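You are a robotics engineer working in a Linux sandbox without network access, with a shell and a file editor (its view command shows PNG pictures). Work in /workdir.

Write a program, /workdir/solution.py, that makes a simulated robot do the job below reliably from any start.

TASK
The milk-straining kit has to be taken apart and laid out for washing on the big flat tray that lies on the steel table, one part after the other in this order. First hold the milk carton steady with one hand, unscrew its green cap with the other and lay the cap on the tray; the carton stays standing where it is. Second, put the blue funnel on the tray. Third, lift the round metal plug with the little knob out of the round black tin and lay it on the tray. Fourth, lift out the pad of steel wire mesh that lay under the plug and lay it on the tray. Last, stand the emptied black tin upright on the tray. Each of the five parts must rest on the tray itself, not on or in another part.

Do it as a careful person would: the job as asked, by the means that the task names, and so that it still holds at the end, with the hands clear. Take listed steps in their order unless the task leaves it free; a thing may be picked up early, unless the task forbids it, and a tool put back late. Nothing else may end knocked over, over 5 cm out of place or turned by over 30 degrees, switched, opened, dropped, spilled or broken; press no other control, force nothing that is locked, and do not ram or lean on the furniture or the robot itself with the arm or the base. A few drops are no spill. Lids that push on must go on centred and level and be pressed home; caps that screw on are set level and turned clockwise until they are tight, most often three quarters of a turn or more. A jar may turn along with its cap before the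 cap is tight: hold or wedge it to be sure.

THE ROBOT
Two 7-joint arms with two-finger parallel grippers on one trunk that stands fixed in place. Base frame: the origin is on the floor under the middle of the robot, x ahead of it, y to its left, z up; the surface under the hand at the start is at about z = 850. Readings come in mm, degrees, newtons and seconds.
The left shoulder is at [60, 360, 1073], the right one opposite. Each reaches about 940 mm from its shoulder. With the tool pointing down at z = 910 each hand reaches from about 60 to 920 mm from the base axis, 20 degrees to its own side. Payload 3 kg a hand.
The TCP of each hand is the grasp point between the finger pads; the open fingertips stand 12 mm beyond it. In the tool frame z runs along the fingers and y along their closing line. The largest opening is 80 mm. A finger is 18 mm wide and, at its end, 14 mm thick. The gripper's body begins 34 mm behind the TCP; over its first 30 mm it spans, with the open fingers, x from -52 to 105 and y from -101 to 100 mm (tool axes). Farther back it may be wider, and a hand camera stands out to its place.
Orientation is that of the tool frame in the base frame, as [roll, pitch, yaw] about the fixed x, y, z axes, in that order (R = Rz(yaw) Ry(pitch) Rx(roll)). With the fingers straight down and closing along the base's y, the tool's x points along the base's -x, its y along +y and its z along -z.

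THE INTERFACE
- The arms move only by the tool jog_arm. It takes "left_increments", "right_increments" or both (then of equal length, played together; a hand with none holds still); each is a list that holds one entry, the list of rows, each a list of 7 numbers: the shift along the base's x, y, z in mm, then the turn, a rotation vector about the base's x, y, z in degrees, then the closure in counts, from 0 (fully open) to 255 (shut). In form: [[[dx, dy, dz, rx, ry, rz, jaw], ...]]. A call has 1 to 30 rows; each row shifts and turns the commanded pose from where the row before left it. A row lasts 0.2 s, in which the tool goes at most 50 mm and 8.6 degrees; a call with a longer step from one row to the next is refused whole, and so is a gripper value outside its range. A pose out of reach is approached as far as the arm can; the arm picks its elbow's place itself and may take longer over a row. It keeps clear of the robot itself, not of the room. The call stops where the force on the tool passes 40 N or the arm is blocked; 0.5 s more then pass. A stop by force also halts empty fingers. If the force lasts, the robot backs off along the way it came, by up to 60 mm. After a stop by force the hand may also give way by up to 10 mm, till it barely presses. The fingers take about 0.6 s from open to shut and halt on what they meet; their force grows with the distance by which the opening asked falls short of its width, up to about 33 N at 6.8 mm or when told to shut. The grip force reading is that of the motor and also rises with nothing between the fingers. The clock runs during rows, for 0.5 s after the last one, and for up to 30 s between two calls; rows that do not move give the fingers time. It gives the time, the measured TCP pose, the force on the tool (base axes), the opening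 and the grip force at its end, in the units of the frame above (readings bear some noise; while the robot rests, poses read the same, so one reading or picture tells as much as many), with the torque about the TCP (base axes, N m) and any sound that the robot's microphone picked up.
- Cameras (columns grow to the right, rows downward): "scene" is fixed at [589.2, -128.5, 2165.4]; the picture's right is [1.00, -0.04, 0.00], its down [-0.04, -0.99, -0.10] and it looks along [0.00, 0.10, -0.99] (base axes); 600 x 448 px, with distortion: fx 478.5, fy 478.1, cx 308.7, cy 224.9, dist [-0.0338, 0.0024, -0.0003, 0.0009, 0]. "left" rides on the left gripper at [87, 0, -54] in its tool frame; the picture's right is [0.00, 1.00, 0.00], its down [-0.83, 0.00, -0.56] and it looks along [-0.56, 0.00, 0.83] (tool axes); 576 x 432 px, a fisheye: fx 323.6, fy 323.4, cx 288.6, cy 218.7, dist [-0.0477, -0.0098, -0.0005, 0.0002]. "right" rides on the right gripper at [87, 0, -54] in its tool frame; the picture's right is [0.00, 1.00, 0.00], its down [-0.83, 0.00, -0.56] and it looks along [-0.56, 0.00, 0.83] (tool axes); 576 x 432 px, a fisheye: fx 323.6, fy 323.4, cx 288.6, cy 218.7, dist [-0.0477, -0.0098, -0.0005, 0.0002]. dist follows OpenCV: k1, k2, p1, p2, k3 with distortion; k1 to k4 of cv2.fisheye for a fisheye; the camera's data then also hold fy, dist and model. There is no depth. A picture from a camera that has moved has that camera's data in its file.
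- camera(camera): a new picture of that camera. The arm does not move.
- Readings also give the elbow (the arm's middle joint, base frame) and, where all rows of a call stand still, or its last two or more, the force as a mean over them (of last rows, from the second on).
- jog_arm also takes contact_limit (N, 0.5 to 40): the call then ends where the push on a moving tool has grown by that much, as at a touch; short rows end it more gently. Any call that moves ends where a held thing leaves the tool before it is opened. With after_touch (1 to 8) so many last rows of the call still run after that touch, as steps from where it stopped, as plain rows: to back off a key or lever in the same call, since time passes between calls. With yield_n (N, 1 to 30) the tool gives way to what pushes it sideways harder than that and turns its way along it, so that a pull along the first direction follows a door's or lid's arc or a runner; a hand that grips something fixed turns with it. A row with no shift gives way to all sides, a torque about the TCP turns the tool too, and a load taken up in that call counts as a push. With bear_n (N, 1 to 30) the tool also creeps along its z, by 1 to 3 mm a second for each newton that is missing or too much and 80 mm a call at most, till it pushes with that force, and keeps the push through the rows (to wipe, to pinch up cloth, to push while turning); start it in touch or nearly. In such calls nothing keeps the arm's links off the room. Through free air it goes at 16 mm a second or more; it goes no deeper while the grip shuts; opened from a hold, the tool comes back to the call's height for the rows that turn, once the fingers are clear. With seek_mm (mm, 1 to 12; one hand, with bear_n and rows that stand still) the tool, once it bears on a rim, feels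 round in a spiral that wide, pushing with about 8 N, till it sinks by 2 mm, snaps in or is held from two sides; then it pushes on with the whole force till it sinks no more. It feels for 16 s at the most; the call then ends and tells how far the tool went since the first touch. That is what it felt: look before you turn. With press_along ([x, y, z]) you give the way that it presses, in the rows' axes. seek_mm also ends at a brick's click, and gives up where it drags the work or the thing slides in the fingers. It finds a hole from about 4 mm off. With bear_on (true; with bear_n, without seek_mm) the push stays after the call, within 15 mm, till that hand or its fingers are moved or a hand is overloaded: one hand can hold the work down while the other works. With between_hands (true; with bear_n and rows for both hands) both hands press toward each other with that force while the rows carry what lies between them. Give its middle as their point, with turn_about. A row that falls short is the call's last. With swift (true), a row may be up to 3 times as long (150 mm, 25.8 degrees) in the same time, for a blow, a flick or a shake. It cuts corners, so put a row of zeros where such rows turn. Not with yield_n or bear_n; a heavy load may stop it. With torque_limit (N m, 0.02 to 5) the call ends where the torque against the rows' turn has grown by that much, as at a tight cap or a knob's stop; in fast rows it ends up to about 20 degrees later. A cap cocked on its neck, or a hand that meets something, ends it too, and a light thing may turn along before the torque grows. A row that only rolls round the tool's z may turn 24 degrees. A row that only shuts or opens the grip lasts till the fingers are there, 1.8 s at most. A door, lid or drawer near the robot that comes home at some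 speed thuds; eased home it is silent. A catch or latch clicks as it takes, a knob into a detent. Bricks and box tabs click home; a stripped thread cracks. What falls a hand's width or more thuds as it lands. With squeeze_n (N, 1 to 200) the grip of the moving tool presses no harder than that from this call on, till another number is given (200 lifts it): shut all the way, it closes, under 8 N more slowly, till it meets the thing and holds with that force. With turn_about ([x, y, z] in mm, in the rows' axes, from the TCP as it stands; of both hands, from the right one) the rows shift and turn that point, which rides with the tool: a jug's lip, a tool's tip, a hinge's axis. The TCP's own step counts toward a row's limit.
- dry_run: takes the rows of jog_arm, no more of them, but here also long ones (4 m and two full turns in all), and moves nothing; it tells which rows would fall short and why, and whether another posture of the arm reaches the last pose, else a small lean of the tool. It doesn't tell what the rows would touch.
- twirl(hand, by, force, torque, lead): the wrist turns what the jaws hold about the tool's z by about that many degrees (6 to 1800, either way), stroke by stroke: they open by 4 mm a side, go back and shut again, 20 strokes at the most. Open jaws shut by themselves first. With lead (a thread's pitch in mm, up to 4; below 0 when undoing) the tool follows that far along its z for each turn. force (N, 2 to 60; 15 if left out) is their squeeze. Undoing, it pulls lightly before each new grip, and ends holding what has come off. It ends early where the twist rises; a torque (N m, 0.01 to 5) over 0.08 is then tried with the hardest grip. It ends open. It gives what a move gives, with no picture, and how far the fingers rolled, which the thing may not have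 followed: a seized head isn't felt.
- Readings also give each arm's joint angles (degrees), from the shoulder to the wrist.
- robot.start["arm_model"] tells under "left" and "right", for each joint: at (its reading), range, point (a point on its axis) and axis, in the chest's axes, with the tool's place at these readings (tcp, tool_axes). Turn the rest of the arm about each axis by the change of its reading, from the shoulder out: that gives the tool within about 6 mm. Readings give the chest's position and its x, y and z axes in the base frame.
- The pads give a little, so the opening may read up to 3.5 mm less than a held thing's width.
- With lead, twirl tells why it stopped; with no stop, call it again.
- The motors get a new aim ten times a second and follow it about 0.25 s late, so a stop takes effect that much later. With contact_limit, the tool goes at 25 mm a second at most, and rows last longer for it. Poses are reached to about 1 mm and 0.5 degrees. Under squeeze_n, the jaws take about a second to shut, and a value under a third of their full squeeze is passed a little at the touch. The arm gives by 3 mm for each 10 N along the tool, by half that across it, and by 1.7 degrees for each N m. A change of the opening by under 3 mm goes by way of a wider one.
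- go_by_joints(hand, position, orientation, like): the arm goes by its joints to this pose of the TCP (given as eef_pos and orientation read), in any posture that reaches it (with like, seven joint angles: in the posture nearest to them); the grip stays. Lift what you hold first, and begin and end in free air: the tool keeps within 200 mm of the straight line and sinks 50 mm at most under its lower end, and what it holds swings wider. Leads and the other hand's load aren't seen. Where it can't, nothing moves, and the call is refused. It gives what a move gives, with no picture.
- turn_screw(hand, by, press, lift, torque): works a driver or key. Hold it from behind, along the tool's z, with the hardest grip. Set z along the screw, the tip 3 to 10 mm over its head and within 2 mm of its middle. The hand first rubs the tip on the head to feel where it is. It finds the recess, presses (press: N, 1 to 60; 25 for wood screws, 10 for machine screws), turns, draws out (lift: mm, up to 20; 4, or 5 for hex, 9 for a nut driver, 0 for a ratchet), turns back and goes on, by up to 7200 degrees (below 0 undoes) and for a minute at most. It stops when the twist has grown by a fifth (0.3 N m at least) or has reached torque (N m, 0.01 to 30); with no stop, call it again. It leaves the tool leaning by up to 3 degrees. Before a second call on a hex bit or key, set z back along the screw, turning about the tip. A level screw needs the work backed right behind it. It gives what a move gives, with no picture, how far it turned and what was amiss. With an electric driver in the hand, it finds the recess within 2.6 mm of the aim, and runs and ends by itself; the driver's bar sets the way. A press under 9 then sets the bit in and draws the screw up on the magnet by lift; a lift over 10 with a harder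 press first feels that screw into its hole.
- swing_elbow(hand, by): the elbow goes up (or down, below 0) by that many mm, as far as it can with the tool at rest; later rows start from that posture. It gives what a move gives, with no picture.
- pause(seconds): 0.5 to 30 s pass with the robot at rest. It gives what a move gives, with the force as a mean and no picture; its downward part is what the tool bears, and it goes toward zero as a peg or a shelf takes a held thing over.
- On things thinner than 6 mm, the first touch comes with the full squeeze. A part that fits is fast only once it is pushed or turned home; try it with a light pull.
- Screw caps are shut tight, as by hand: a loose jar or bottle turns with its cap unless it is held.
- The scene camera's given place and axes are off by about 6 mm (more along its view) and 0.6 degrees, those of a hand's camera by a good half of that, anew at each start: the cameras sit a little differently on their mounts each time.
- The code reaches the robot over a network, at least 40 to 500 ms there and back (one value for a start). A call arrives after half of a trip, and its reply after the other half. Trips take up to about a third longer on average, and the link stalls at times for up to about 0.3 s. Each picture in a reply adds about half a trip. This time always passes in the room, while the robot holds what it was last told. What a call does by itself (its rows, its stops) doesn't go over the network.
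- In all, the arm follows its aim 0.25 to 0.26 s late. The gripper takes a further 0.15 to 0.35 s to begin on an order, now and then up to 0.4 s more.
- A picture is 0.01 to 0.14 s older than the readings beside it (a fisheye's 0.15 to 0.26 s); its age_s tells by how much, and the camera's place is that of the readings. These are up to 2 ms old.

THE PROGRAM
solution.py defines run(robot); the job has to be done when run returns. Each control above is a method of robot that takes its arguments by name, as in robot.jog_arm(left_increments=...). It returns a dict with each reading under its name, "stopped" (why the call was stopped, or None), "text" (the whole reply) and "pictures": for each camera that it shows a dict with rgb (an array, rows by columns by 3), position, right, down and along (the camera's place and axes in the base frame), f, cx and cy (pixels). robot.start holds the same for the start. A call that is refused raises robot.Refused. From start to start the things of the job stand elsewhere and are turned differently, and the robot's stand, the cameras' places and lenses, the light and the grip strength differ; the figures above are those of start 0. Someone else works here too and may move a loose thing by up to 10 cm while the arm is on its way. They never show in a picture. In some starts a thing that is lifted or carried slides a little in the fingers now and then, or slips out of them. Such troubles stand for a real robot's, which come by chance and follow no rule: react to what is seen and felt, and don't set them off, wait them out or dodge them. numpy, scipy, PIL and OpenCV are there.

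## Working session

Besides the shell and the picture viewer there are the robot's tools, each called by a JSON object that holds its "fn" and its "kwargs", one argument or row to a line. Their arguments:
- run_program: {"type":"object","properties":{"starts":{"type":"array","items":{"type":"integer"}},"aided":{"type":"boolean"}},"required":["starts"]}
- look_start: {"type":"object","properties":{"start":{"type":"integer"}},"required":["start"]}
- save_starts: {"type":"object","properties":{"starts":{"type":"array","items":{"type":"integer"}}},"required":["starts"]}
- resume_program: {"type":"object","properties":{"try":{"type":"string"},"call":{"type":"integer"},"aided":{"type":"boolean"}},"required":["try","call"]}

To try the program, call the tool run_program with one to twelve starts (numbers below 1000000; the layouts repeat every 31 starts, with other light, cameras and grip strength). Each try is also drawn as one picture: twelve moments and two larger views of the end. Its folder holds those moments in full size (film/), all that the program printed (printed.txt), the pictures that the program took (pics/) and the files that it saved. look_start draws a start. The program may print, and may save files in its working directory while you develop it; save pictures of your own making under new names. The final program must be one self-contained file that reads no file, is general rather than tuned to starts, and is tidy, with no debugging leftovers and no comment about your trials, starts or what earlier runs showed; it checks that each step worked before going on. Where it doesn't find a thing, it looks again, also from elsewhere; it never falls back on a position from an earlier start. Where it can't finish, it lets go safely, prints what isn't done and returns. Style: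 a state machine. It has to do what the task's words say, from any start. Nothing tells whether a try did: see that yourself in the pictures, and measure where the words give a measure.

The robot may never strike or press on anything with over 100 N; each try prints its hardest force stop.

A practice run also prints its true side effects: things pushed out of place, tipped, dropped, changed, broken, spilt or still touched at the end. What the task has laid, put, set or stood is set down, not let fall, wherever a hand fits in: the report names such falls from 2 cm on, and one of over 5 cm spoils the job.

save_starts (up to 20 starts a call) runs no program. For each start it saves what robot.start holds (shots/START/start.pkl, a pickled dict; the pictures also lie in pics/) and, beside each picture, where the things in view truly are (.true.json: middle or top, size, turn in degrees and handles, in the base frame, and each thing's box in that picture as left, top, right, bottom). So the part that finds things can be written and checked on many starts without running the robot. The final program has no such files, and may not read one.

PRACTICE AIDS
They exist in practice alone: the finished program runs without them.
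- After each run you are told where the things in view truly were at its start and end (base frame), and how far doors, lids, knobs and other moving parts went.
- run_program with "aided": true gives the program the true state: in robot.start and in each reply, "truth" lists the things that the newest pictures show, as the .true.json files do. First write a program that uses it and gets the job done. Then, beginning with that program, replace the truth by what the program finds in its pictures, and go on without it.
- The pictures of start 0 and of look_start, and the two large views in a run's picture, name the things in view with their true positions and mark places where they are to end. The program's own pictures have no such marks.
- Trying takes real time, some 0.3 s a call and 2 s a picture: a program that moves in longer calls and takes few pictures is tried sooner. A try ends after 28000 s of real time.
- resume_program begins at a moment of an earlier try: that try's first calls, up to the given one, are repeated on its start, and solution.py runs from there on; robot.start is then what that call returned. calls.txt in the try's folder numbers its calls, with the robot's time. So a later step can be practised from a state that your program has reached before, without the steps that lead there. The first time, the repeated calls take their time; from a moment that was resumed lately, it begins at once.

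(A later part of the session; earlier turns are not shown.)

```bash
cd /workdir; cat src/b_arm.py src/c_see.py
```

```text
# ---------------------------------------------------------------------------- the arms

CAMERA_AT = np.array([87.0, 0, -54])
CAMERA_AXES = np.array([[0, 1, 0], [-0.827, 0, -0.562], [-0.562, 0, 0.827]])

# The hand as balls (x, y, z, radius) in the tool's axes: fingers, body, block, camera, flange.
HAND_BALLS = np.array(
    [(0, s * y, z, r) for s in (-1, 1) for y, z, r in ((7, 2, 10), (47, 2, 10), (53, -20, 13))]
    + [(0, y, z, 25) for y in np.linspace(-79, 79, 7) for z in (-57, -90)]
    + [(-38, 0, -55, 18), (-38, 0, -72, 18), (92, 0, -66, 21), (55, 0, -84, 12)]
    + [(0, s * 65, -133, 25) for s in (-1, 1)]
    + [(0, 0, z, 46) for z in (-140, -180, -220)])
FINGERS = 6                  # so many of these balls are the fingers'


def hand_balls(tcp, axes, balls=HAND_BALLS):
    """Balls that ride on the tool, placed for each of the poses."""
    centres = np.einsum("nij,kj->nki", axes, balls[:, :3]) + tcp[:, None]
    return np.concatenate([centres, np.broadcast_to(balls[:, 3:], centres.shape[:2] + (1,))], -1)


class Arm:
    """Kinematics and bulk of one arm; every method takes many postures at once."""

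    def __init__(self, start, hand):
        model = start["arm_model"][hand]
        chest, origin = np.array(start["chest axes"]).T, np.array(start["chest position"])
        self.side = SIDE[hand]
        self.at = np.array(model["at"])
        self.low, self.high = np.array(model["range"]).T
        self.low[3] = 35         # an elbow any straighter gives no more reach, and may lock
        self.points = np.array(model["point"]) @ chest.T + origin
        self.axes = np.array(model["axis"]) @ chest.T
        self.axes /= norm(self.axes)[:, None]
        self.tcp = chest @ model["tcp"] + origin
        self.tool = Rotation.from_matrix(chest @ np.array(model["tool_axes"]).T).as_matrix()
        self.shoulder = self.points[0, :2]

    def forward(self, q):
        """The tool's place and axes, and a point and the direction of each joint."""
        q = np.atleast_2d(q)
        rot, shift = np.tile(np.eye(3), (len(q), 1, 1)), np.zeros((len(q), 3))
        points, axes = [], []
        for i in range(7):
            point, axis = rot @ self.points[i] + shift, rot @ self.axes[i]
            step = Rotation.from_rotvec(axis * np.radians(q[:, i:i + 1] - self.at[i])).as_matrix()
            rot, shift = step @ rot, np.einsum("nij,nj->ni", step, shift - point) + point
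            points.append(point)
            axes.append(axis)
        return rot @ self.tcp + shift, rot @ self.tool, np.stack(points, 1), np.stack(axes, 1)

    def inverse(self, tcp, axes, seed, rounds=24):
        """Postures near the seeds, and how far each keeps off the joints' ends (-99: no solution)."""
        q = np.clip(np.atleast_2d(seed), self.low + 1, self.high - 1)
        for i in range(rounds + 1):
            at, rot, points, joints = self.forward(q)
            twist = Rotation.from_matrix(axes @ rot.transpose(0, 2, 1)).as_rotvec()
            error = np.concatenate([(tcp - at) / 300, twist], 1)
            if i == rounds:
                break
            jac_t = np.concatenate([np.cross(joints, at[:, None] - points) / 300, joints], 2)
            jac = jac_t.transpose(0, 2, 1)
            solve = jac_t @ np.linalg.inv(jac @ jac_t + 2e-3 * np.eye(6))
            ease = np.clip(self.low + 20 - q, 0, 20) - np.clip(q - self.high + 20, 0, 20)
            ease *= 0.004 * (i < rounds - 6)
            step = np.einsum("nij,nj->ni", solve, error - np.einsum("nij,nj->ni", jac, ease)) + ease
            step *= np.minimum(1, 0.4 / (np.abs(step).max(1, keepdims=True) + 1e-9))
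            q = np.clip(q + np.degrees(step), self.low + 1, self.high - 1)
        slack = np.minimum(q - self.low, self.high - q).min(1)
        return q, np.where(norm(error) < 0.006, slack, -99)

    def upright(self, poses):
        """The elbow-up postures for poses with the fingers more or less down, as inverse gives."""
        poses = np.atleast_2d(poses)
        out = poses[:, :2] - self.shoulder
        seed = np.zeros((len(poses), 7))
        seed[:, 0] = self.side * bearing(out)
        seed[:, 1] = np.interp(norm(out), [300, 800], [-30, 50])
        seed[:, 3] = np.interp(norm(out), [300, 800], [160, 50])
        seed[:, 5] = 180 - seed[:, 1] - seed[:, 3]
        seed[:, 6] = seed[:, 0] - self.side * poses[:, 3]
        q, slack = self.inverse(poses[:, :3], tool_axes(poses), seed)
        twisted = np.minimum(seed[:, 6] - self.low[6], self.high[6] - seed[:, 6])
        return q, np.where(np.abs(q[:, 2]) < 35, np.minimum(slack, twisted), -99)

    def links(self, q):
        """Balls round the arm from the shoulder to the wrist."""
        _, _, points, axes = self.forward(q)
        shoulder, upper, elbow, wrist = (points[:, i] for i in (0, 2, 3, 4))
        along = axes[:, 4] * np.sign(np.sum(axes[:, 4] * (wrist - elbow), 1))[:, None]
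        bulge = self.side * axes[:, 5]
        balls = [(shoulder + (upper - shoulder) * t, 68) for t in (0, 0.3, 0.6, 0.85)]
        balls += [(elbow + axes[:, 3] * d, 64) for d in (-50, 50)]
        balls += [(wrist - along * d + bulge * b, r) for d, b, r in (
            (330, 0, 64), (265, 0, 62), (205, 15, 60), (150, 60, 45), (100, 78, 42), (50, 85, 45),
            (0, 80, 54), (0, 0, 58))]
        balls.append((wrist + (points[:, 6] - wrist) * 0.3, 52))
        return np.stack([np.c_[c, np.full(len(c), r)] for c, r in balls], 1)

    def bulk(self, q):
        """Balls round the arm and its hand."""
        tcp, axes, _, _ = self.forward(q)
        return np.concatenate([self.links(q), hand_balls(tcp, axes)], 1)


# ---------------------------------------------------------------------------- clearance

def blocks(things):
    """The things as upright blocks with round corners: x, y, yaw, half sizes, radius, top."""
    rows = []
    for name, thing in things.items():
        if name == "tray":
            for angle, (out, length) in zip(thing.yaw + np.arange(0, 360, 90), [TRAY_HALF, TRAY_HALF[::-1]] * 2):
                rows.append([*(thing.xy + (out - 5) * heading(angle)), angle, 5, length, 0, TRAY_TOP])
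        elif name == "carton":
            rows.append([*thing.xy, thing.yaw, *CARTON_HALF, 0, CAP_TOP - 12])
            rows.append([*thing.xy, 0, 0, 0, 15, CAP_TOP])
        elif name == "funnel" and thing.lying:
            rows.append([*thing.xy, thing.yaw, 25, 0, 62, thing.z + 110])
        elif name == "funnel":
            rows += [[*thing.xy, 0, 0, 0, r, thing.z + top]
                     for r, top in ((78, 5), (58, 20), (44, 40), (28, 62), (10, 125))]
        else:
            radius, top = np.max(PROFILE[name], 0)
            rows.append([*thing.xy, 0, 0, 0, radius, thing.z + top])
    return np.array(rows).reshape(-1, 7)


def level_gap(balls, solids):
    """The level distance from each ball's centre to each block (below 0 over it)."""
    dx, dy = balls[..., 0, None] - solids[:, 0], balls[..., 1, None] - solids[:, 1]
    cos, sin = heading(solids[:, 2]).T
    u, v = np.abs(dx * cos + dy * sin) - solids[:, 3], np.abs(dy * cos - dx * sin) - solids[:, 4]
    return (np.hypot(np.maximum(u, 0), np.maximum(v, 0)) + np.minimum(np.maximum(u, v), 0)
            - solids[:, 5])


def gap(balls, solids):
    """For each set of balls, the least free distance to the blocks."""
    side, up = level_gap(balls, solids), balls[..., 2, None] - solids[:, 6]
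    free = np.hypot(np.maximum(side, 0), np.maximum(up, 0)) + np.minimum(np.maximum(side, up), 0)
    return (free - balls[..., 3, None]).min((-1, -2), initial=999)


def apart(balls, others):
    """For each set of balls, the least free distance to one other set."""
    free = norm(balls[..., None, :3] - others[:, :3]) - balls[..., 3, None] - others[:, 3]
    return free.min((-1, -2))


# ---------------------------------------------------------------------------- pictures

Fit = namedtuple("Fit", "score seen thing")
NO_FIT = Fit(0.0, 0.0, None)

# The outline of an open finger's black pad, as the camera sees it on the tool's plane x = 9.
PAD_OUTLINE = np.array([(40.6, -14.3), (49.2, -5.8), (49.2, 9.7), (39.6, 9.7), (37.1, 5.7),
                        (34.1, 1.7), (33.1, -3.3), (33.1, -14.3)])
WORK_AREA = (np.array([720.0, -80.0]), 620)     # middle and half width of what is searched


def lens(picture, points):
    """Pixels of points that are given in the axes of the picture's camera."""
    radius = np.hypot(points[..., 0], points[..., 1]) + 1e-9
    if picture["model"] == "fisheye":
        spread, terms = np.arctan2(radius, points[..., 2]), picture["dist"]
    else:
        spread, terms = radius / points[..., 2], picture["dist"][:2]
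    scale = spread * np.polyval([*terms[::-1], 1], spread ** 2) / radius
    return np.stack([picture["f"] * points[..., 0] * scale + picture["cx"],
                     picture["fy"] * points[..., 1] * scale + picture["cy"]], -1).astype(np.float32)


def sample(image, pixels):
    return cv2.remap(image, pixels[..., 0], pixels[..., 1], cv2.INTER_LINEAR)


def blur(image, sigma):
    return cv2.GaussianBlur(image.astype(np.float32), (0, 0), sigma)


def square(half, step):
    """The offsets of a square grid; columns run along x and rows along y."""
    ticks = np.arange(-round(half / step), round(half / step) + 1) * step
    return np.stack(np.meshgrid(ticks, ticks), -1)


def drawn(outlines, half, step):
    """Convex outlines (point sets round the origin), filled in on such a grid."""
    n = round(half / step)
    image = np.zeros((2 * n + 1, 2 * n + 1), np.uint8)
    for points in outlines:
        hull = cv2.convexHull(np.round((points / step + n) * 16).astype(np.int32))
        cv2.fillConvexPoly(image, hull, 255, shift=4)
    return image / np.float32(255)


def slopes(image, sigma):
    smooth = blur(image, sigma)
    return cv2.Sobel(smooth, -1, 1, 0, scale=1 / 8) + 1j * cv2.Sobel(smooth, -1, 0, 1, scale=1 / 8)


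def edges(image, valid, sigma, contrast):
    """Edge directions as complex numbers whose size nears 1 where the step passes the contrast."""
    slope = slopes(image, sigma) * sigma * 2.5
    usable = blur(valid, sigma) > 0.97
    return slope / np.sqrt(np.abs(slope) ** 2 + contrast ** 2) * usable, usable


def agreement(field, kernel):
    """How well a kernel of edge directions agrees with a field of them, at every shift."""
    return sum(cv2.matchTemplate(np.float32(part(field)), np.float32(part(kernel)), cv2.TM_CCORR)
               for part in (np.real, np.imag)) / np.abs(kernel).sum()


def doubled(field):
    """Edge directions regardless of which side is the brighter."""
    return field ** 2 / (np.abs(field) + 1e-6)


def peak(scores):
    """The best score, its cell, and its offset from the middle in fractions of cells."""
    row, col = np.unravel_index(scores.argmax(), scores.shape)
    offset = np.array([col, row]) - (np.array(scores.shape[::-1]) - 1) / 2
    for i, (line, at) in enumerate(((scores[row], col), (scores[:, col], row))):
        if 0 < at < len(line) - 1:
            a, b, c = line[at - 1:at + 2]
            offset[i] += 0.5 * (a - c) / min(a - 2 * b + c, -1e-9)
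    return float(scores[row, col]), (row, col), offset


def mount_error(picture):
    """How far the camera sits off its given place (tool axes), judged by the open fingers."""
    grid, rays, spots = square(26, 0.25), [], []
    middle = np.array([42.0, -2.0])
    kernel = slopes(drawn([PAD_OUTLINE - middle], 15, 0.25), 1.5)
    for side in (-1, 1):
        plane = np.dstack([np.full(grid.shape[:2], 9), (grid + middle) * [side, 1]])
        patch = sample(picture["rgb"], lens(picture, (plane - CAMERA_AT) @ CAMERA_AXES.T))
        dark = -np.log(patch.mean(2) + 8)
        score, _, offset = peak(agreement(edges(dark, np.ones_like(dark), 2, 0.4)[0], kernel))
        if score < 0.4:
            return None
        rays.append(np.r_[9, (middle + offset * 0.25) * [side, 1]] - CAMERA_AT)
        spots.append(np.r_[9, middle * [side, 1]])
    across = [np.eye(3) - np.outer(ray, ray) / (ray @ ray) for ray in rays]
    return np.linalg.solve(sum(across), sum(a @ s for a, s in zip(across, spots))) - CAMERA_AT


class View:
    """A picture, with the balls of the robot that hide a part of it."""

    def __init__(self, picture, hiding, gains=1):
        self.picture, self.hiding = picture, hiding
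        self.axes = np.array([picture["right"], picture["down"], picture["along"]])
        self.eye = np.array(picture["position"])
        self.rgb = picture["rgb"].astype(np.float32) * np.float32(gains)
        self.free = np.ones(self.rgb.shape[:2], np.float32)

    def flat(self, feature, xy, z, half, step):
        """A feature of the picture, laid on the level z round xy, and where it can be used."""
        grid = square(half, step)
        rays = np.dstack([grid + xy, np.full(grid.shape[:2], z)]) - self.eye
        pixels = lens(self.picture, rays @ self.axes.T)
        valid = sample(self.free, pixels) > 0.99
        rays = np.float32(rays / norm(rays)[..., None])
        for ball in self.hiding:
            to = ball[:3] - self.eye
            valid &= rays @ np.float32(to) < np.sqrt(max(to @ to - ball[3] ** 2, 0))
        return sample(feature(self.rgb), pixels), valid

    def cast(self, points, z):
        """Where points appear on the level z."""
        return self.eye[:2] + (points[:, :2] - self.eye[:2]) * (
            (self.eye[2] - z) / np.maximum(self.eye[2] - points[:, 2:], 1))


class HandView(View):
    """A hand camera's picture, less its dark corners and the hand's own fingers."""

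    def __init__(self, picture, hiding, gains, error, opening):
        super().__init__(picture, hiding, gains)
        self.eye += self.axes.T @ CAMERA_AXES @ error
        self.free[:] = 0
        cv2.circle(self.free, (round(picture["cx"]), round(picture["cy"])), round(picture["f"] * 0.99), 1, -1)

        def pixels(points):
            seen = (np.array(points, float) - CAMERA_AT - error) @ CAMERA_AXES.T
            return np.round(lens(picture, seen)).astype(np.int32)

        for side in (-1, 1):
            for section in (((-1, 12), (16, 12), (-1, -7), (16, -7)),
                            ((7, -4), (16, -4), (5, -36), (29, -20), (29, -36))):
                finger = [(x, side * (opening / 2 + y), z) for y, z in section for x in (-11, 11)]
                cv2.fillConvexPoly(self.free, cv2.convexHull(pixels(finger)), 0)
        body = pixels([(18, y, -31) for y in np.linspace(-160, 160, 17)])
        cv2.fillPoly(self.free, [np.r_[body, [[999, 999], [-999, 999]]].astype(np.int32)], 0)


def grey_gains(view):
    """Gains that make the steel in front of the robot grey."""
    rgb, valid = view.flat(np.asarray, np.array([750, 0]), TABLE, 300, 6)
    colours = rgb[valid] + 1
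    return np.median(colours.mean(1, keepdims=True) / colours, 0)


def greenness(rgb):
    return (rgb[..., 1] - np.maximum(rgb[..., 0], rgb[..., 2])) / (rgb[..., 1] + 8)


def blueness(rgb):
    return (rgb[..., 2] - rgb[..., :2].mean(-1)) / (rgb[..., 2] + 8)


def brownness(rgb):
    red, green, blue = np.moveaxis(rgb, -1, 0)
    return (red - blue) / (red + 8) * (green > blue) * (red > 1.2 * green)


def lightness(rgb):
    return np.log(rgb.mean(-1) + 8)


def darkness(rgb):
    return -lightness(rgb)


def roughness(rgb):
    light = lightness(rgb)
    return np.log(blur(cv2.medianBlur(np.abs(light - blur(light, 2)), 5), 1.5) + 0.03)


def hulls(name, thing):
    """The thing as convex pieces, each a set of points."""
    if name == "carton":
        (a, b), top = CARTON_HALF, CARTON_SHOULDER - TABLE
        corners = [(u * a, v * (b - 1), top - drop) for u in (-1, 1) for v in (-1, 1) for drop in (0, 12)]
        pieces = [np.array(corners + [(-a, 0, top - 28), (a, 0, top - 28)])]
    else:
        ring = heading(np.arange(0, 360, 10))
        rings = [np.c_[ring * r, np.full(len(ring), h)] for r, h in PROFILE[name]]
        pieces = [np.r_[a, b] for a, b in zip(rings, rings[1:])]
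    return [piece @ turn("z", thing.yaw).T + [*thing.xy, thing.z] for piece in pieces]


# How each thing stands out: (feature, its step at the outline, height of the outline, half size).
LOOKS = {
    "carton": (greenness, 0.25, CARTON_SHOULDER - TABLE, 75),
    "cap": (greenness, 0.25, 8, 25),
    "funnel": (blueness, 0.25, 8, 110),
    "plug": (lightness, 0.15, 3, 50),
    "pad": (roughness, 0.4, 18, 80),
    "tin": (darkness, 0.4, 75, 150),
}


def fit(view, name, guess, reach, turns=(0,)):
    """The place near the guess, and the turn among those given, where the outline fits best."""
    feature, contrast, height, size = LOOKS[name]
    level = guess.z + height
    step = max(norm(np.r_[guess.xy, level] - view.eye) / 330, (size + reach) / 140, size / 45, 0.9)
    field, usable = edges(*view.flat(feature, guess.xy, level, size + reach, step), 1.3, contrast)
    sides = doubled if name == "plug" else np.asarray       # a mirror may be the brighter or the darker
    best = NO_FIT
    for angle in turns:
        thing = Thing(guess.xy, guess.z, guess.yaw + angle, guess.lying)
        outlines = [view.cast(piece, level) - guess.xy for piece in hulls(name, thing)]
        kernel = slopes(drawn(outlines, size, step), 0.8)
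        score, (row, col), offset = peak(agreement(sides(field), sides(kernel)))
        if score > best.score:
            weight = np.abs(kernel)
            seen = (usable[row:row + len(weight), col:col + len(weight)] * weight).sum() / weight.sum()
            thing.xy = guess.xy + offset * step
            best = Fit(score, seen, thing)
    return best


def refine(view, name, guess, reach):
    """Fit from coarse to fine; the score is that of the part of the outline in view."""
    if name == "carton":
        passes = [(reach, range(-90, 90, 6)), (10, range(-6, 7, 2)), (4, np.arange(-2, 2.1, 0.5))]
    else:
        passes = [(reach, (0,)), (10, (0,)), (4, (0,))]
    for reach, turns in passes:
        found = fit(view, name, guess, reach, turns)
        if found.seen < 0.3:
            return NO_FIT
        guess = found.thing
    return Fit(found.score / max(found.seen, 0.6), found.seen, guess)


# The colours by which things are found from afar: (feature, its least value, least area).
PATCHES = {"carton": (greenness, 0.2, 2500), "funnel": (blueness, 0.3, 2500),
           "tin": (brownness, 0.22, 2500)}


def search(view, name):
    """The best fit at any patch of the thing's colour; for a small thing, all round the camera."""
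    if name not in PATCHES:
        return max((refine(view, name, Thing(view.eye[:2] + offset), 85)
                    for offset in square(300, 150).reshape(-1, 2)), key=lambda found: found.score)
    feature, least, area = PATCHES[name]
    level = TABLE + (4 if name == "tin" else LOOKS[name][2])
    image, valid = view.flat(feature, WORK_AREA[0], level, WORK_AREA[1], 4)
    labels, count = ndimage.label(ndimage.binary_closing((blur(image, 1) > least) & valid))
    sizes = np.bincount(labels.ravel(), minlength=count + 1)[1:] * 16
    places = square(WORK_AREA[1], 4) + WORK_AREA[0]
    fits = [refine(view, name, Thing(places[labels == i + 1].mean(0)), 70)
            for i in np.argsort(-sizes)[:4] if sizes[i] > area]
    return max(fits, key=lambda found: found.score, default=NO_FIT)


def capped(view, carton):
    """Whether the green cap sits on the carton's white neck."""
    green, valid = view.flat(greenness, carton.xy, CAP_TOP, 6, 1)
    return (green[valid] > 0.15).sum() >= 0.6 * valid.sum()


def fit_tray(views, middle, reach, yaws, step):
    """Where the tray's rim fits best on the straight edges of all the views."""
    size = norm(TRAY_HALF) + 10
    field, weight = 0, 0
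    for view in views:
        light, valid = view.flat(lightness, middle, TRAY_TOP - 4, size + reach, step / 2)
        directions, usable = edges(light, valid, 1.2, 0.06)
        field, weight = field + doubled(directions), weight + usable
    field = field / np.maximum(weight, 1)
    field = (blur(field.real, 1.5) + 1j * blur(field.imag, 1.5))[::2, ::2]
    corners = (TRAY_HALF - 4) * [(1, 1), (1, -1), (-1, -1), (-1, 1)]
    best = NO_FIT
    for yaw in yaws:
        kernel = doubled(slopes(drawn([corners @ turn("z", yaw)[:2, :2].T], size, step), 0.9))
        score, _, offset = peak(agreement(field, kernel))
        if score > best.score:
            best = Fit(score, 1.0, Thing(middle + offset * step, TABLE, yaw))
    return best


def search_tray(views, guess=None):
    if guess is None:
        rough = fit_tray(views, np.array([850.0, -80.0]), 320, range(0, 180, 2), 6)
    else:
        rough = fit_tray(views, guess.xy, 120, guess.yaw + np.arange(-30, 31, 2), 6)
    if rough.thing is None:
        return NO_FIT
    return fit_tray(views, rough.thing.xy, 16, rough.thing.yaw + np.arange(-2, 2.1, 0.5), 4)
```

```bash
cd /workdir; cat src/d_plan.py
```

```text
# ---------------------------------------------------------------------------- planning

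Hold = namedtuple("Hold", "score hand tcp axes back joints")

# Ways to hold the carton from the side that stay under the hand that turns the cap:
# (slope of the fingers, height of the TCP, depth of the TCP in the carton, camera on top).
HOLD_STYLES = [(0, TABLE + 172, 22, False), (5, TABLE + 170, 22, False), (10, TABLE + 164, 20, False),
               (18, TABLE + 155, 17, False), (25, TABLE + 145, 14, False),
               (0, TABLE + 120, 22, True), (8, TABLE + 112, 16, True)]
HOLD_ENTRIES = [(65, 0), (48, 0), (60, 30), (55, 55), (35, 62), (20, 68)]     # from so far back and up
CAP_GRIP = CAP_TOP + 2
TRAVEL = CAP_TOP + 55        # at this height an empty hand passes over everything
SWING_HEIGHTS = (TRAVEL + 40, TRAVEL + 90, TRAVEL + 150)     # where the holding hand may turn over
REACH = 785                  # level distance from the shoulder at which a hand can still set down


def side_axes(direction, slope, camera_up):
    frame = turn("z", direction) @ turn("y", slope)
    z, x = frame[:, 0], frame[:, 2] * (1 if camera_up else -1)
    return np.stack([x, np.cross(z, x), z], 1)


def plan_holds(arms, things, hands=HANDS):
    """All ways to hold the carton while the other hand is on the cap, the roomiest first."""
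    carton = things["carton"]
    solids = blocks({n: t for n, t in things.items() if n not in ("carton", "cap")})
    carton_block = blocks({"carton": carton})
    random = np.random.default_rng(0)
    holds = []
    for hand in hands:
        arm, turner = arms[hand], arms[OTHER[hand]]
        yaw = bearing(carton.xy - turner.shoulder)
        q_cap, cap_slack = turner.upright([[*carton.xy, CAP_GRIP + up, yaw, 0, 0] for up in (0, 70)])
        if cap_slack.min() < 3:
            continue
        sweep = [(*(carton.xy + 80 * heading(a)), CAP_GRIP + up, 30)
                 for a in range(0, 360, 30) for up in (62, 110, 160)]
        taken = np.concatenate([*turner.links(q_cap), sweep, [(*carton.xy, CAP_GRIP + 220, 50)]])
        for direction in (carton.yaw, carton.yaw + 180):
            for slope, height, depth, camera_up in HOLD_STYLES:
                axes = side_axes(direction, slope, camera_up)
                tcp = np.r_[carton.xy - (CARTON_HALF[0] - depth) * heading(direction), height]
                backs = [tcp + np.r_[-far * heading(direction), up] for far, up in HOLD_ENTRIES]
                ways = [hand_balls(np.linspace(tcp, back, 6), np.array([axes] * 6)) for back in backs]
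                rooms = [min(gap(way, solids).min(), 3 * gap(way[2:, FINGERS:], carton_block).min())
                         for way in ways]
                entry = np.argmax(np.minimum(rooms, 27) - 1.5 * np.arange(len(rooms)))
                back = backs[entry]
                seeds = random.uniform([-60, -50, -50, 70, -160, -20, -200],
                                       [90, 60, 50, 165, 160, 170, 110], (40, 7))
                q, slack = arm.inverse(tcp, axes, seeds, 40)
                q, slack = q[slack > 4], slack[slack > 4]
                if not len(q):
                    continue
                q_back, slack_back = arm.inverse(back, axes, q)
                q_up, slack_up = arm.inverse(np.r_[back[:2], TRAVEL + 40], axes, q_back)
                links = np.concatenate([arm.links(q), arm.links(q_back)], 1)
                score = np.min([
                    np.minimum(np.minimum(slack, slack_back), slack_up + 3) * 2.5,
                    apart(links, taken) * 0.8,
                    gap(links, np.concatenate([solids, carton_block])),
                    (links[..., 2] - links[..., 3]).min(1) - CLUTTER + 15,
                    np.full(len(q), min(rooms[entry] * 1.5, 40) - entry)], 0)
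                elbow = arm.forward(q)[2][:, 3, 2]
                score += 0.03 * (elbow - 1390) - 0.04 * np.abs(q[:, 2]) - 8 * camera_up
                best = score.argmax()
                holds.append(Hold(score[best], hand, tcp, axes, back, q_back[best]))
    return sorted(holds, key=lambda hold: -hold.score)


def yaws_for(arm, xy):
    """The turns of the tool that are worth trying over a place."""
    return bearing(xy - arm.shoulder) + arm.side * np.arange(-105, 200, 15)


def room(arm, poses, solids, other, load=None):
    """How much room the arm has at each pose, from its joints' ends, the things and the other arm."""
    q, slack = arm.upright(poses)
    balls = arm.bulk(q)
    if load is not None:
        balls = np.concatenate([balls, hand_balls(poses[:, :3], tool_axes(poses), load)], 1)
    return np.min([slack * 4, gap(balls, solids), apart(balls, other) - 10], 0)


def plan_look(arm, target, height, now, solids, other):
    """A pose whose camera looks at the target from that height, from straight above if it can."""
    poses, costs = [], []
    for lean, tilt in ((0, 18), (0, 30), (16, 0), (30, 0), (42, -10)):
        for yaw in yaws_for(arm, target[:2]):
            for up in (0, 50, 100):
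                angles = [yaw, tilt, 0]
                back = (height + up - target[2]) * np.tan(np.radians(lean))
                eye = np.r_[target[:2] - back * heading(yaw), height + up]
                poses.append(np.r_[eye - tool_axes(np.r_[eye, angles]) @ CAMERA_AT, angles])
                costs.append(lean * 0.7 + tilt * 0.1 + up * 0.1 + abs(yaw - now[3]) * 0.04)
    poses = np.array(poses)
    rooms = room(arm, poses, solids, other)
    best = np.argmax(np.minimum(rooms, 35) - costs - 100 * (rooms < 10))
    return poses[best] if rooms[best] >= 10 else None


def lift_needed(balls, solids, tray):
    """By how much each set of balls has to rise to pass over the things and the clutter."""
    side = level_gap(balls, solids)
    margin = np.where(solids[:, 6] > CLUTTER, 30, 18)
    over = np.where(side < balls[..., 3, None] + margin, solids[:, 6], TABLE).max(-1)
    over_tray = (np.abs(local(balls[..., :2], tray)) + balls[..., 3, None] < TRAY_HALF).all(-1)
    over = np.where(over_tray, over, np.maximum(over, CLUTTER))
    return (over + 14 - balls[..., 2] + balls[..., 3]).max(-1)


def highest(arm, path, heights):
    """These heights along a path, lowered where the arm does not reach them."""
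    poses = np.repeat(path[None], 8, 0)
    poses[..., 2] = heights - np.arange(8)[:, None] * 35
    slack = arm.upright(poses.reshape(-1, 6))[1].reshape(8, -1)
    return np.where(slack > 3, poses[..., 2], TABLE).max(0)


def plan_path(arm, start, goal, things, other, load=None):
    """Poses from start to goal: an empty hand passes over everything, a load is carried low."""
    solids, count = blocks(things), 22
    line = goal[:2] - start[:2]
    across = heading(bearing(line) + 90)
    bends = [(0.5, 0)] + [(t, d * s) for t in (0.3, 0.7) for d in (70, 150, 240) for s in (-1, 1)]
    best, best_cost = None, np.inf
    for t, aside in bends:
        corners = np.array([start[:2], start[:2] + line * t + across * aside, goal[:2]])
        gone = np.r_[0, np.cumsum(norm(np.diff(corners, axis=0)) + 1e-3)]
        path = np.linspace(start, goal, count)
        for i in (0, 1):
            path[:, i] = np.interp(np.linspace(0, gone[-1], count), gone, corners[:, i])
        cruise = highest(arm, path, np.maximum(path[:, 2], TRAVEL)) if load is None else 0
        path[:, 2] = min(start[2], goal[2], TABLE + 150)
        for _ in range(2):
            balls = arm.bulk(arm.upright(path)[0])
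            if load is not None:
                balls = np.concatenate([balls, hand_balls(path[:, :3], tool_axes(path), load)], 1)
            path[:, 2] += np.maximum(lift_needed(balls, solids, things["tray"]), 0)
        z = np.r_[start[2], np.maximum(ndimage.maximum_filter1d(path[:, 2], 3), cruise), goal[2]]
        path[:, 2] = np.minimum(np.maximum.accumulate(z), np.maximum.accumulate(z[::-1])[::-1])[1:-1]
        path = np.array([start, *path, goal])
        q, slack = arm.upright(path[1:])
        free = apart(arm.bulk(q), other)
        cost = norm(np.diff(path[:, :3], axis=0)).sum() + 3 * path[:, 2].mean()
        cost += 15 * max(35 - free[2:].min(), 0) + 15 * max(6 - slack.min(), 0)
        if slack.min() > 1.2 and free.min() > min(12, free[0] - 1) and cost < best_cost:
            best, best_cost = path, cost
            if load is None and aside == 0 and free.min() > 35:
                break
    return best


def plan_swing(arm, start, goal, solids, other):
    """Postures that lead from one to another by the joints, clear of the things and the other arm."""
    random = np.random.default_rng(0)
    best, best_score = None, 15
    for spread in [0] + [25] * 40:
        via = np.clip((start + goal) / 2 + random.normal(0, 1, 7) * spread, arm.low + 5, arm.high - 5)
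        way = np.r_[np.linspace(start, via, 12), np.linspace(via, goal, 12)]
        balls = arm.bulk(way)
        own = apart(balls[:, -len(HAND_BALLS):], np.array([(*arm.shoulder, z, 80) for z in (900, 1073)]))
        height = (balls[:, 4:, 2] - balls[:, 4:, 3]).min() - CLUTTER
        score = min(gap(balls, solids).min(), apart(balls, other).min(), own.min(), height, 60)
        score -= spread * 0.5
        if score > best_score:
            best, best_score = way[[6, 12, 18, 23]], score
    return best


# How each part is gripped: height of the TCP over its foot, opening on the way down, squeeze,
# and the least and greatest opening that mean it is held.
Grip = namedtuple("Grip", "height opening squeeze least most")
GRIPS = {"cap": Grip(14, 56, 25, 20, 31), "funnel": Grip(102, 60, 25, 9, 24),
         "plug": Grip(23, 50, 30, 12, 24), "pad": Grip(15, 80, 200, 25, 62),
         "tin": Grip(50, 44, 200, 1.5, 12)}
PAD_DEPTH = 26               # the springy pad jumps out of a grip that is any higher over its foot
PAD_OFFSET = 26              # so far off the tin's middle it can be gripped that deep


def underside(opening):
    """Points of the hand (tool axes) that would meet the tin first."""
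    half = opening / 2
    points = [(17, y, -34) for y in np.linspace(0, 92, 24)] + [(17, 97, -37), (20, 101, -45), (28, 103, -68)]
    points += [(9, half + 14, 12), (9, half + 14, -4), (10, half + 26, -22)]
    points += [(-x, y, z) for x, y, z in points]
    points += [(-53, 18, -43), (74, 13, -63), (93, 13, -49), (111, 13, -71)]
    return np.array(points + [(x, -y, z) for x, y, z in points])


def inside(thing, tin):
    return norm(thing.xy - tin.xy) < TIN_WALL


def lowest(poses, opening, floor, tin=None):
    """The least height of the TCP at which the hand keeps off the floor and, inside a tin, its rim."""
    points = np.einsum("nij,kj->nki", tool_axes(poses), underside(opening))
    ground = floor + 2
    if tin:
        walled = norm(points[..., :2] + poses[:, None, :2] - tin.xy) > TIN_WALL - 3
        ground = np.where(walled, tin.z + 74, tin.z + 6)
    return (ground - points[..., 2]).max(1)


def plan_grasp(arm, part, things, now, other):
    """The best pose to grip a part, and its score; below 0 there is none.

    The hand is as wide as the tin: it gets deep into it only off the middle, rolled to one side.
    For a pad that lies elsewhere in it, the pose is one from which the pad can be slid there.
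    """
    thing, grip, tin = things[part], GRIPS[part], things["tin"]
    yaws = yaws_for(arm, thing.xy)
    height = thing.z + grip.height
    beside = {name: other_thing for name, other_thing in things.items() if name != part}
    if part == "tin":
        poses = np.array([[*(thing.xy + side * TIN_WALL * heading(yaw + 90)), height, yaw, 0, 0]
                          for yaw in yaws for side in (-1, 1)])
        costs = 0.02 * norm(poses[:, :2] - arm.shoulder)
    elif inside(thing, tin):
        beside = {name: near for name, near in beside.items() if name == "tray" or not inside(near, tin)}
        poses = np.array([[*thing.xy, height, yaw, 0, roll] for yaw in yaws for roll in range(-20, 21, 10)])
        poses[:, 2] = np.maximum(height, lowest(poses, grip.opening, thing.z, tin))
        costs = 3 * poses[:, 2] + 0.3 * np.abs(poses[:, 5])
        if part == "pad":
            deep = poses[:, 2] < thing.z + PAD_DEPTH
            if not deep.any():
                costs += np.abs(heading(poses[:, 3]) @ (thing.xy - tin.xy))
            wanted = deep if deep.any() else poses[:, 5] == 0
            poses, costs = poses[wanted], costs[wanted]
    else:
        tilts = (0,) if part == "funnel" else (0, -15, 15, -30, 30)
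        poses = np.array([[*thing.xy, height, yaw, tilt, 0] for yaw in yaws for tilt in tilts])
        poses[:, 2] = np.maximum(height, lowest(poses, grip.opening, thing.z))
        costs = 1.2 * np.abs(poses[:, 4])
    solids = blocks(beside)
    rooms = np.min([room(arm, poses + [0, 0, up, 0, 0, 0], solids, other) for up in (0, 80)], 0)
    scores = np.minimum(rooms, 40) - (costs - costs.min()) - 0.03 * np.abs(poses[:, 3] - now[3])
    best = np.argmax(scores - 1000 * (rooms < 3))
    return poses[best], max(scores[best], 0) if rooms[best] >= 3 else -1


def load_balls(part, foot, pose):
    """Balls round the foot of a held part, in the tool's axes."""
    radius = 78 if part == "funnel" else FOOT[part]
    ring = heading(np.arange(0, 360, 20 if radius > 50 else 60)) * max(radius - 10, 0)
    points = np.c_[np.r_[ring, ring[::2] / 2], np.full(len(ring) * 3 // 2, 10)] + foot
    return np.c_[(points - pose[:3]) @ tool_axes(pose), np.full(len(points), 10)]


# The radius that each part covers, and that it claims on the tray with room for the fingers.
FOOT = {part: max(PROFILE[part])[0] for part in PARTS}
CLAIM = {"cap": 25, "funnel": 78, "plug": 42, "pad": 55, "tin": 108}


def plan_layout(arms, things, hands, barred):
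    """A spot on the tray for each part in hands (part: the hands that can bring it), and the cost.

    The first part keeps off the barred spots; parts that are not listed stay where they are.
    """
    tray = things["tray"]
    grid = square(TRAY_HALF[0], 12).reshape(-1, 2)
    grid = grid[(np.abs(grid) < TRAY_HALF - 30).all(1)]
    spots = grid @ turn("z", tray.yaw)[:2, :2].T + tray.xy

    def squeeze(slack):
        return np.exp(np.clip(-slack / 12, -20, 12))

    def crowding(part, name, xy):
        need = CLAIM[part] + CLAIM.get(name, 120) + 22 * ("funnel" in (part, name))
        return squeeze(norm(spots - xy) - need)

    alone = {}
    for part, able in hands.items():
        far = np.min([norm(spots - arms[hand].shoulder) for hand in able], 0) - 95 * (part == "tin")
        alone[part] = squeeze((TRAY_HALF - np.abs(grid)).min(1) - 16 - CLAIM[part])
        alone[part] += squeeze((REACH - far) * 2 + 12) + far / 1500
        for name, thing in things.items():
            if name not in hands and name != "tray":
                alone[part] += crowding(part, name, thing.xy)
    for spot in barred:
        alone[next(iter(hands))] += 1e4 * (norm(spots - spot) < 35)
    random = np.random.default_rng(0)
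    best, best_cost = None, np.inf
    for _ in range(40):
        chosen = {}
        for part in list(random.permutation(list(hands))) * 5:
            costs = alone[part] + sum(crowding(part, name, spots[i])
                                      for name, i in chosen.items() if name != part)
            chosen[part] = np.argmin(costs if part in chosen else costs * random.uniform(1, 6, len(costs)))
        cost = sum(alone[part][i] + sum(crowding(part, name, spots[j])[i] / 2
                                        for name, j in chosen.items() if name != part)
                   for part, i in chosen.items())
        if cost < best_cost:
            best, best_cost = chosen, cost
    return {part: spots[i] for part, i in best.items()}, best_cost


def able_hands(arms, thing):
    """The hands that can be expected to reach a thing that stands on the table."""
    able = [hand for hand in HANDS if 300 < norm(thing.xy - arms[hand].shoulder) < 760]
    return able or list(HANDS)


def on_tray(part, things):
    """Whether a part rests on the tray's floor, clear of its rim and of the other parts."""
    thing = things[part]
    clear = [norm(thing.xy - things[name].xy) - FOOT[part] - FOOT[name]
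             for name in PARTS if name != part and name in things]
    return min([*clear, *(TRAY_HALF - 12 - FOOT[part] - np.abs(local(thing.xy, things["tray"])))]) > 0


def rest_height(part, xy, things):
    """The height of what a part at this place would rest on."""
    if part == "plug" and "pad" in things and norm(xy - things["pad"].xy) < 30:
        return things["pad"].z + 35
    in_tin = part != "tin" and norm(xy - things["tin"].xy) < TIN_WALL
    return FLOOR if in_tin or (np.abs(local(xy, things["tray"])) < TRAY_HALF).all() else TABLE
```

```bash
cd /workdir; cat src/e_body.py; cat dev/hook.py; cat dev/exp.sh
```

```text
# ---------------------------------------------------------------------------- motions

def closure(opening):
    return float(np.clip(255 * (1 - opening / 80), 0, 255))


class Body:
    """The robot's readings, pictures and plain motions."""

    def __init__(self, robot):
        self.robot, self.reading = robot, robot.start
        self.arms = {hand: Arm(robot.start, hand) for hand in HANDS}
        self.jaw = {hand: 0.0 for hand in HANDS}
        self.errors = {hand: None for hand in HANDS}
        self.gains = {}

    def tcp(self, hand):
        return np.array(self.reading[hand + "_eef_pos"])

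    def axes(self, hand):
        return turn("xyz", self.reading[hand + "_orientation"])

    def joints(self, hand):
        return np.array(self.reading[hand + "_joint angles"])

    def opening(self, hand):
        return self.reading[hand + "_grip_width"]

    def pose(self, hand):
        """The pose as tool_axes takes it, with the yaw counted on as the wrist is wound."""
        angles = Rotation.from_matrix(self.axes(hand) @ np.diag([-1.0, 1, -1])).as_euler("ZYX", degrees=True)
        q = self.joints(hand)
        wound = SIDE[hand] * (q[0] + q[2] - q[6])
        angles[0] = wound + wrap(angles[0] - wound)
        return np.r_[self.tcp(hand), angles]

    def other(self, hand):
        """The bulk of the arm that is not this hand's."""
        return self.arms[OTHER[hand]].bulk(self.joints(OTHER[hand]))[0]

    def view(self, hand, picture=None):
        """A new picture; the first one with open fingers also sets the camera's place and colours."""
        picture = picture or self.robot.camera(camera=hand)["pictures"][hand]
        if self.errors[hand] is None and self.opening(hand) > 78:
            self.errors[hand] = mount_error(picture)
        error = np.zeros(3) if self.errors[hand] is None else self.errors[hand]
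        if hand not in self.gains:
            self.gains[hand] = grey_gains(HandView(picture, self.other(hand), 1, error, self.opening(hand)))
        return HandView(picture, self.other(hand), self.gains[hand], error, self.opening(hand))

    def overview(self):
        """A new picture of the fixed camera."""
        picture = self.robot.camera(camera="scene")["pictures"]["scene"]
        return View(picture, np.concatenate([self.other(hand) for hand in HANDS]))

    def call(self, control, **arguments):
        """Run a control and keep its readings; tells why it was stopped, if it was."""
        try:
            self.reading = getattr(self.robot, control)(**arguments)
        except self.robot.Refused as refusal:
            raise Trouble(f"{control} was refused: {refusal}") from None
        return self.reading["stopped"]

    def jog(self, hand, places, frames, **limits):
        """One row to each place and frame in turn; tells whether a touch ended it."""
        places, frames = np.array([self.tcp(hand), *places]), np.array([self.axes(hand), *frames])
        twists = Rotation.from_matrix(frames[1:] @ frames[:-1].transpose(0, 2, 1)).as_rotvec(degrees=True)
        rows = np.c_[np.diff(places, axis=0), twists, np.full(len(twists), self.jaw[hand])].tolist()
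        for first in range(0, len(rows), 30):
            stopped = self.call("jog_arm", **{hand + "_increments": [rows[first:first + 30]]}, **limits)
            if stopped and "left the tool" in stopped:
                raise Slip(f"the part slipped from the {hand} hand")
            if stopped and "as much as was asked" in stopped:
                return True
            if stopped:
                raise Trouble(f"the {hand} arm was stopped: {stopped}")
        if norm(self.tcp(hand) - places[-1]) > 10:
            raise Trouble(f"the {hand} arm fell short")
        return False

    def follow(self, hand, path, step=42):
        """Go through the poses, starting and ending gently, and come to rest."""
        path = np.array([self.pose(hand), *path])
        change = np.diff(path, axis=0)
        rows = np.r_[0, np.cumsum(np.maximum(norm(change[:, :3]) / step, norm(change[:, 3:]) / 7.5) + 1e-6)]
        speeds = np.r_[0.5, np.ones(int(rows[-1])), 0.5, 0.15, 0, 0]
        ticks = np.cumsum(speeds) / speeds.sum() * rows[-1]
        poses = np.stack([np.interp(ticks, rows, column) for column in path.T], 1)
        self.jog(hand, poses[:, :3], tool_axes(poses))

    def slide(self, hand, place, axes=None, step=20, touch=None):
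        """Go straight to a place; with touch (N), tells whether something was met on the way."""
        ends = np.array([self.axes(hand), self.axes(hand) if axes is None else axes])
        twist = Rotation.from_matrix(ends[1] @ ends[0].T).as_rotvec(degrees=True)
        count = int(max(norm(place - self.tcp(hand)) / step, norm(twist) / 4)) + 1
        share = np.r_[np.arange(1, count + 1) / count, 1][:, None]
        frames = Rotation.from_rotvec(share * twist, degrees=True).as_matrix() @ ends[0]
        limits = {"contact_limit": touch} if touch else {}
        return self.jog(hand, self.tcp(hand) + share * (place - self.tcp(hand)), frames, **limits)

    def feel(self, hand, place, axes=None, step=4, touch=3):
        """Slide until something is met; a touch counts only if a second push gets no farther."""
        while self.slide(hand, place, axes, step, touch):
            met = self.tcp(hand)
            if norm(place - met) < 2:
                return False
            probe = met + (place - met) * min(1, 5 / norm(place - met))
            if self.slide(hand, probe, axes, 1, touch) and norm(self.tcp(hand) - met) < 3:
                self.slide(hand, met, axes)
                return True
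        return False

    def rise(self, hand, by, step=20):
        """Go straight up by that much, or as far as the arm reaches."""
        places = self.tcp(hand) + np.outer(np.linspace(by, 0, 7), [0, 0, 1])
        slack = self.arms[hand].inverse(places, self.axes(hand), [self.joints(hand)] * 7)[1]
        self.slide(hand, places[np.argmax(np.r_[slack[:-1], 1] > 0)], step=step)

    def grip(self, hand, opening, squeeze=200):
        """Open or shut the fingers; gives the opening that they came to."""
        self.jaw[hand] = closure(opening)
        self.call("jog_arm", **{hand + "_increments": [[[0] * 6 + [self.jaw[hand]]]]}, squeeze_n=squeeze)
        return self.opening(hand)

    def unscrew(self, hand):
        """Turn what is between the fingers for up to two turns; tells whether it came off in them."""
        stopped = self.call("twirl", hand=hand, by=-720, force=30, torque=1.0, lead=-3)
        off = "come off" in (stopped or "")
        self.jaw[hand] = closure(0 if off else self.opening(hand))
        return off

    def swing(self, hand, postures):
        """Go through the postures by the joints."""
        for q, tcp, axes in zip(postures, *self.arms[hand].forward(postures)[:2]):
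            angles = Rotation.from_matrix(axes @ turn("y", 1e-3)).as_euler("xyz", degrees=True)
            stopped = self.call("go_by_joints", hand=hand, position=tcp.tolist(),
                                orientation=angles.tolist(), like=q.tolist())
            if stopped:
                raise Trouble(f"the {hand} arm was stopped: {stopped}")




# ======================= development logging =======================
import pickle as _pk, time as _time
np.set_printoptions(precision=1,suppress=True,linewidth=170)
_N={'carton':'long life milk carton','funnel':'funnel','tray':'baking tray','tin':'cake tin','plug':'plug','pad':'steel scourer','cap':'lid'}
_LOG=open('log.txt','w'); _print=print
def print(*a):
    _print(*a,file=_LOG,flush=True)
    if not str(a[0]).startswith((' ','STATE')): _print(*a)
_CHEAT=__CHEAT__
_T={}; _C={'n':0,'job':None}
def _truth(rep):
    for t in (rep.get('truth') or []):
        for k,v in _N.items():
            if t['name']==v:
                o=_T.get(k); j=_C['job']
                held=j and j.load and j.load.part==k
                if o and not held and np.linalg.norm(np.subtract(o['centre'],t['centre']))>3: print('   TRUTH moved',k,o['centre'],'->',t['centre'],'yaw',t['yaw'],'tilt',t['tilt'])
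                _T[k]=t
def _txy(n):
    t=_T[n]; xy=np.array(t['centre'][:2],float)
    return xy-10*heading(t['yaw']) if n=='funnel' and t['tilt']<20 else xy
class _Rob:
    def __init__(s,r): s.r=r; s.start=r.start; s.Refused=r.Refused; _truth(r.start)
    def __getattr__(s,name):
        def f(**kw):
            _C['n']+=1
            rep=getattr(s.r,name)(**kw); _truth(rep)
            if name!='camera':
                h=kw.get('hand') or ('left' if 'left_increments' in kw else 'right')
                rows=kw.get(h+'_increments',[[]])[0]
                odd=[l[:170] for l in rep['text'].split('\n') if not l.startswith(('left_','right_','chest','t:','stopped','left joints allow','right joints allow'))]
                print(f"  {_C['n']} t={rep['t']} {name[:3]}{len(rows)} {h[0]}",np.array(rep[h+'_eef_pos']),'F',np.array(rep[h+'_contact_force']),'w',rep[h+'_grip_width'],rep[h+'_grip_force'],'q',np.round(rep[h+'_joint angles']).astype(int),(rep['stopped'] or '')[:90],odd or '')
            return rep
        return f
_view=Body.view
def _v(s,hand,picture=None):
    v=_view(s,hand,picture); j=_C['job']
    _pk.dump(dict(pic=v.picture,error=s.errors[hand],gains=s.gains[hand],opening=s.opening(hand),hiding=v.hiding,truth=dict(_T),part=j.part,state=_C.get('state'),hand=hand,
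        things={k:(t.xy,t.z,t.yaw,t.lying) for k,t in j.things.items()}),open(f"v{_C['n']:03d}_{hand[0]}_{_C.get('state')}_{j.part}.pkl",'wb'))
    return v
Body.view=_v
_over=Body.overview
def _o(s):
    v=_over(s); _pk.dump(dict(pic=v.picture,hiding=v.hiding,truth=dict(_T)),open(f"s{_C['n']:03d}_{_C.get('state')}_{_C['job'].part}.pkl",'wb')); return v
Body.overview=_o
_note=Job.note
def _n(s,name,found):
    if found.thing is None: print('     see',name,'none')
    else: print(f'     see {name} {found.score:.2f} seen {found.seen:.2f}',found.thing.xy,f'z {found.thing.z:.0f} yaw {found.thing.yaw:.1f}','lying'*found.thing.lying,*(('err',found.thing.xy-_txy(name),f"{wrap(found.thing.yaw-_T[name]['yaw'],180):.1f}"*(name in('tray','carton'))) if name in _T else ()))
    if _CHEAT and name in _T and name==(s.part if s.part!='cap' or 'cap' in s.things else 'carton') and _T[name]['tilt']<20 and (found.score<TRUSTED[name] or norm(found.thing.xy-_txy(name))>5) and name in s.things:
        print('     CHEAT',name); found=Fit(1,1,Thing(_txy(name),s.things[name].z,_T[name]['yaw']))
    return _note(s,name,found)
Job.note=_n
def _wrapstate(name):
    f=getattr(Job,name)
    def g(s,*a,**k):
        _C['state']=name; print('STATE',name,s.part,f'cpu {_time.process_time():.0f}'); return f(s,*a,**k)
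    g.__name__=name; setattr(Job,name,g)
for _s in ('grasp','slide_pad','survey','reach_carton','hold_carton','unscrew','pick','place','confirm','finish','leave_carton','recover','find','inspect','give_up','release_carton'):
    if hasattr(Job,_s): _wrapstate(_s)
_refine=refine
def refine(view,name,guess,reach):
    f=_refine(view,name,guess,reach)
    if f.thing is not None and name in _T: print(f'       fit {name} {f.score:.2f} seen {f.seen:.2f} z {f.thing.z:.0f} err',f.thing.xy-_txy(name))
    return f
_run=run
def run(robot):
    init=Job.__init__
    def i(s,r): init(s,r); _C['job']=s
    Job.__init__=i; _run(_Rob(robot)); print('END',_C['job'].done)
#!/bin/bash
# usage: exp.sh start file.py  -> solution.py = lib + experiment (with the start's arm model embedded)
cd /workdir; ./build.sh; python3 - "$1" "$2" <<'P'
import sys,pickle
st=pickle.load(open(f'/workdir/shots/{sys.argv[1]}/start.pkl','rb'))
M={k:st[k] for k in ('arm_model','chest axes','chest position')}
open('/workdir/solution.py','w').write(open('/tmp/lib.py').read()+f'\n_M={M!r}\n'+open(sys.argv[2]).read())
P
python3 -m py_compile solution.py; rm -rf __pycache__
```

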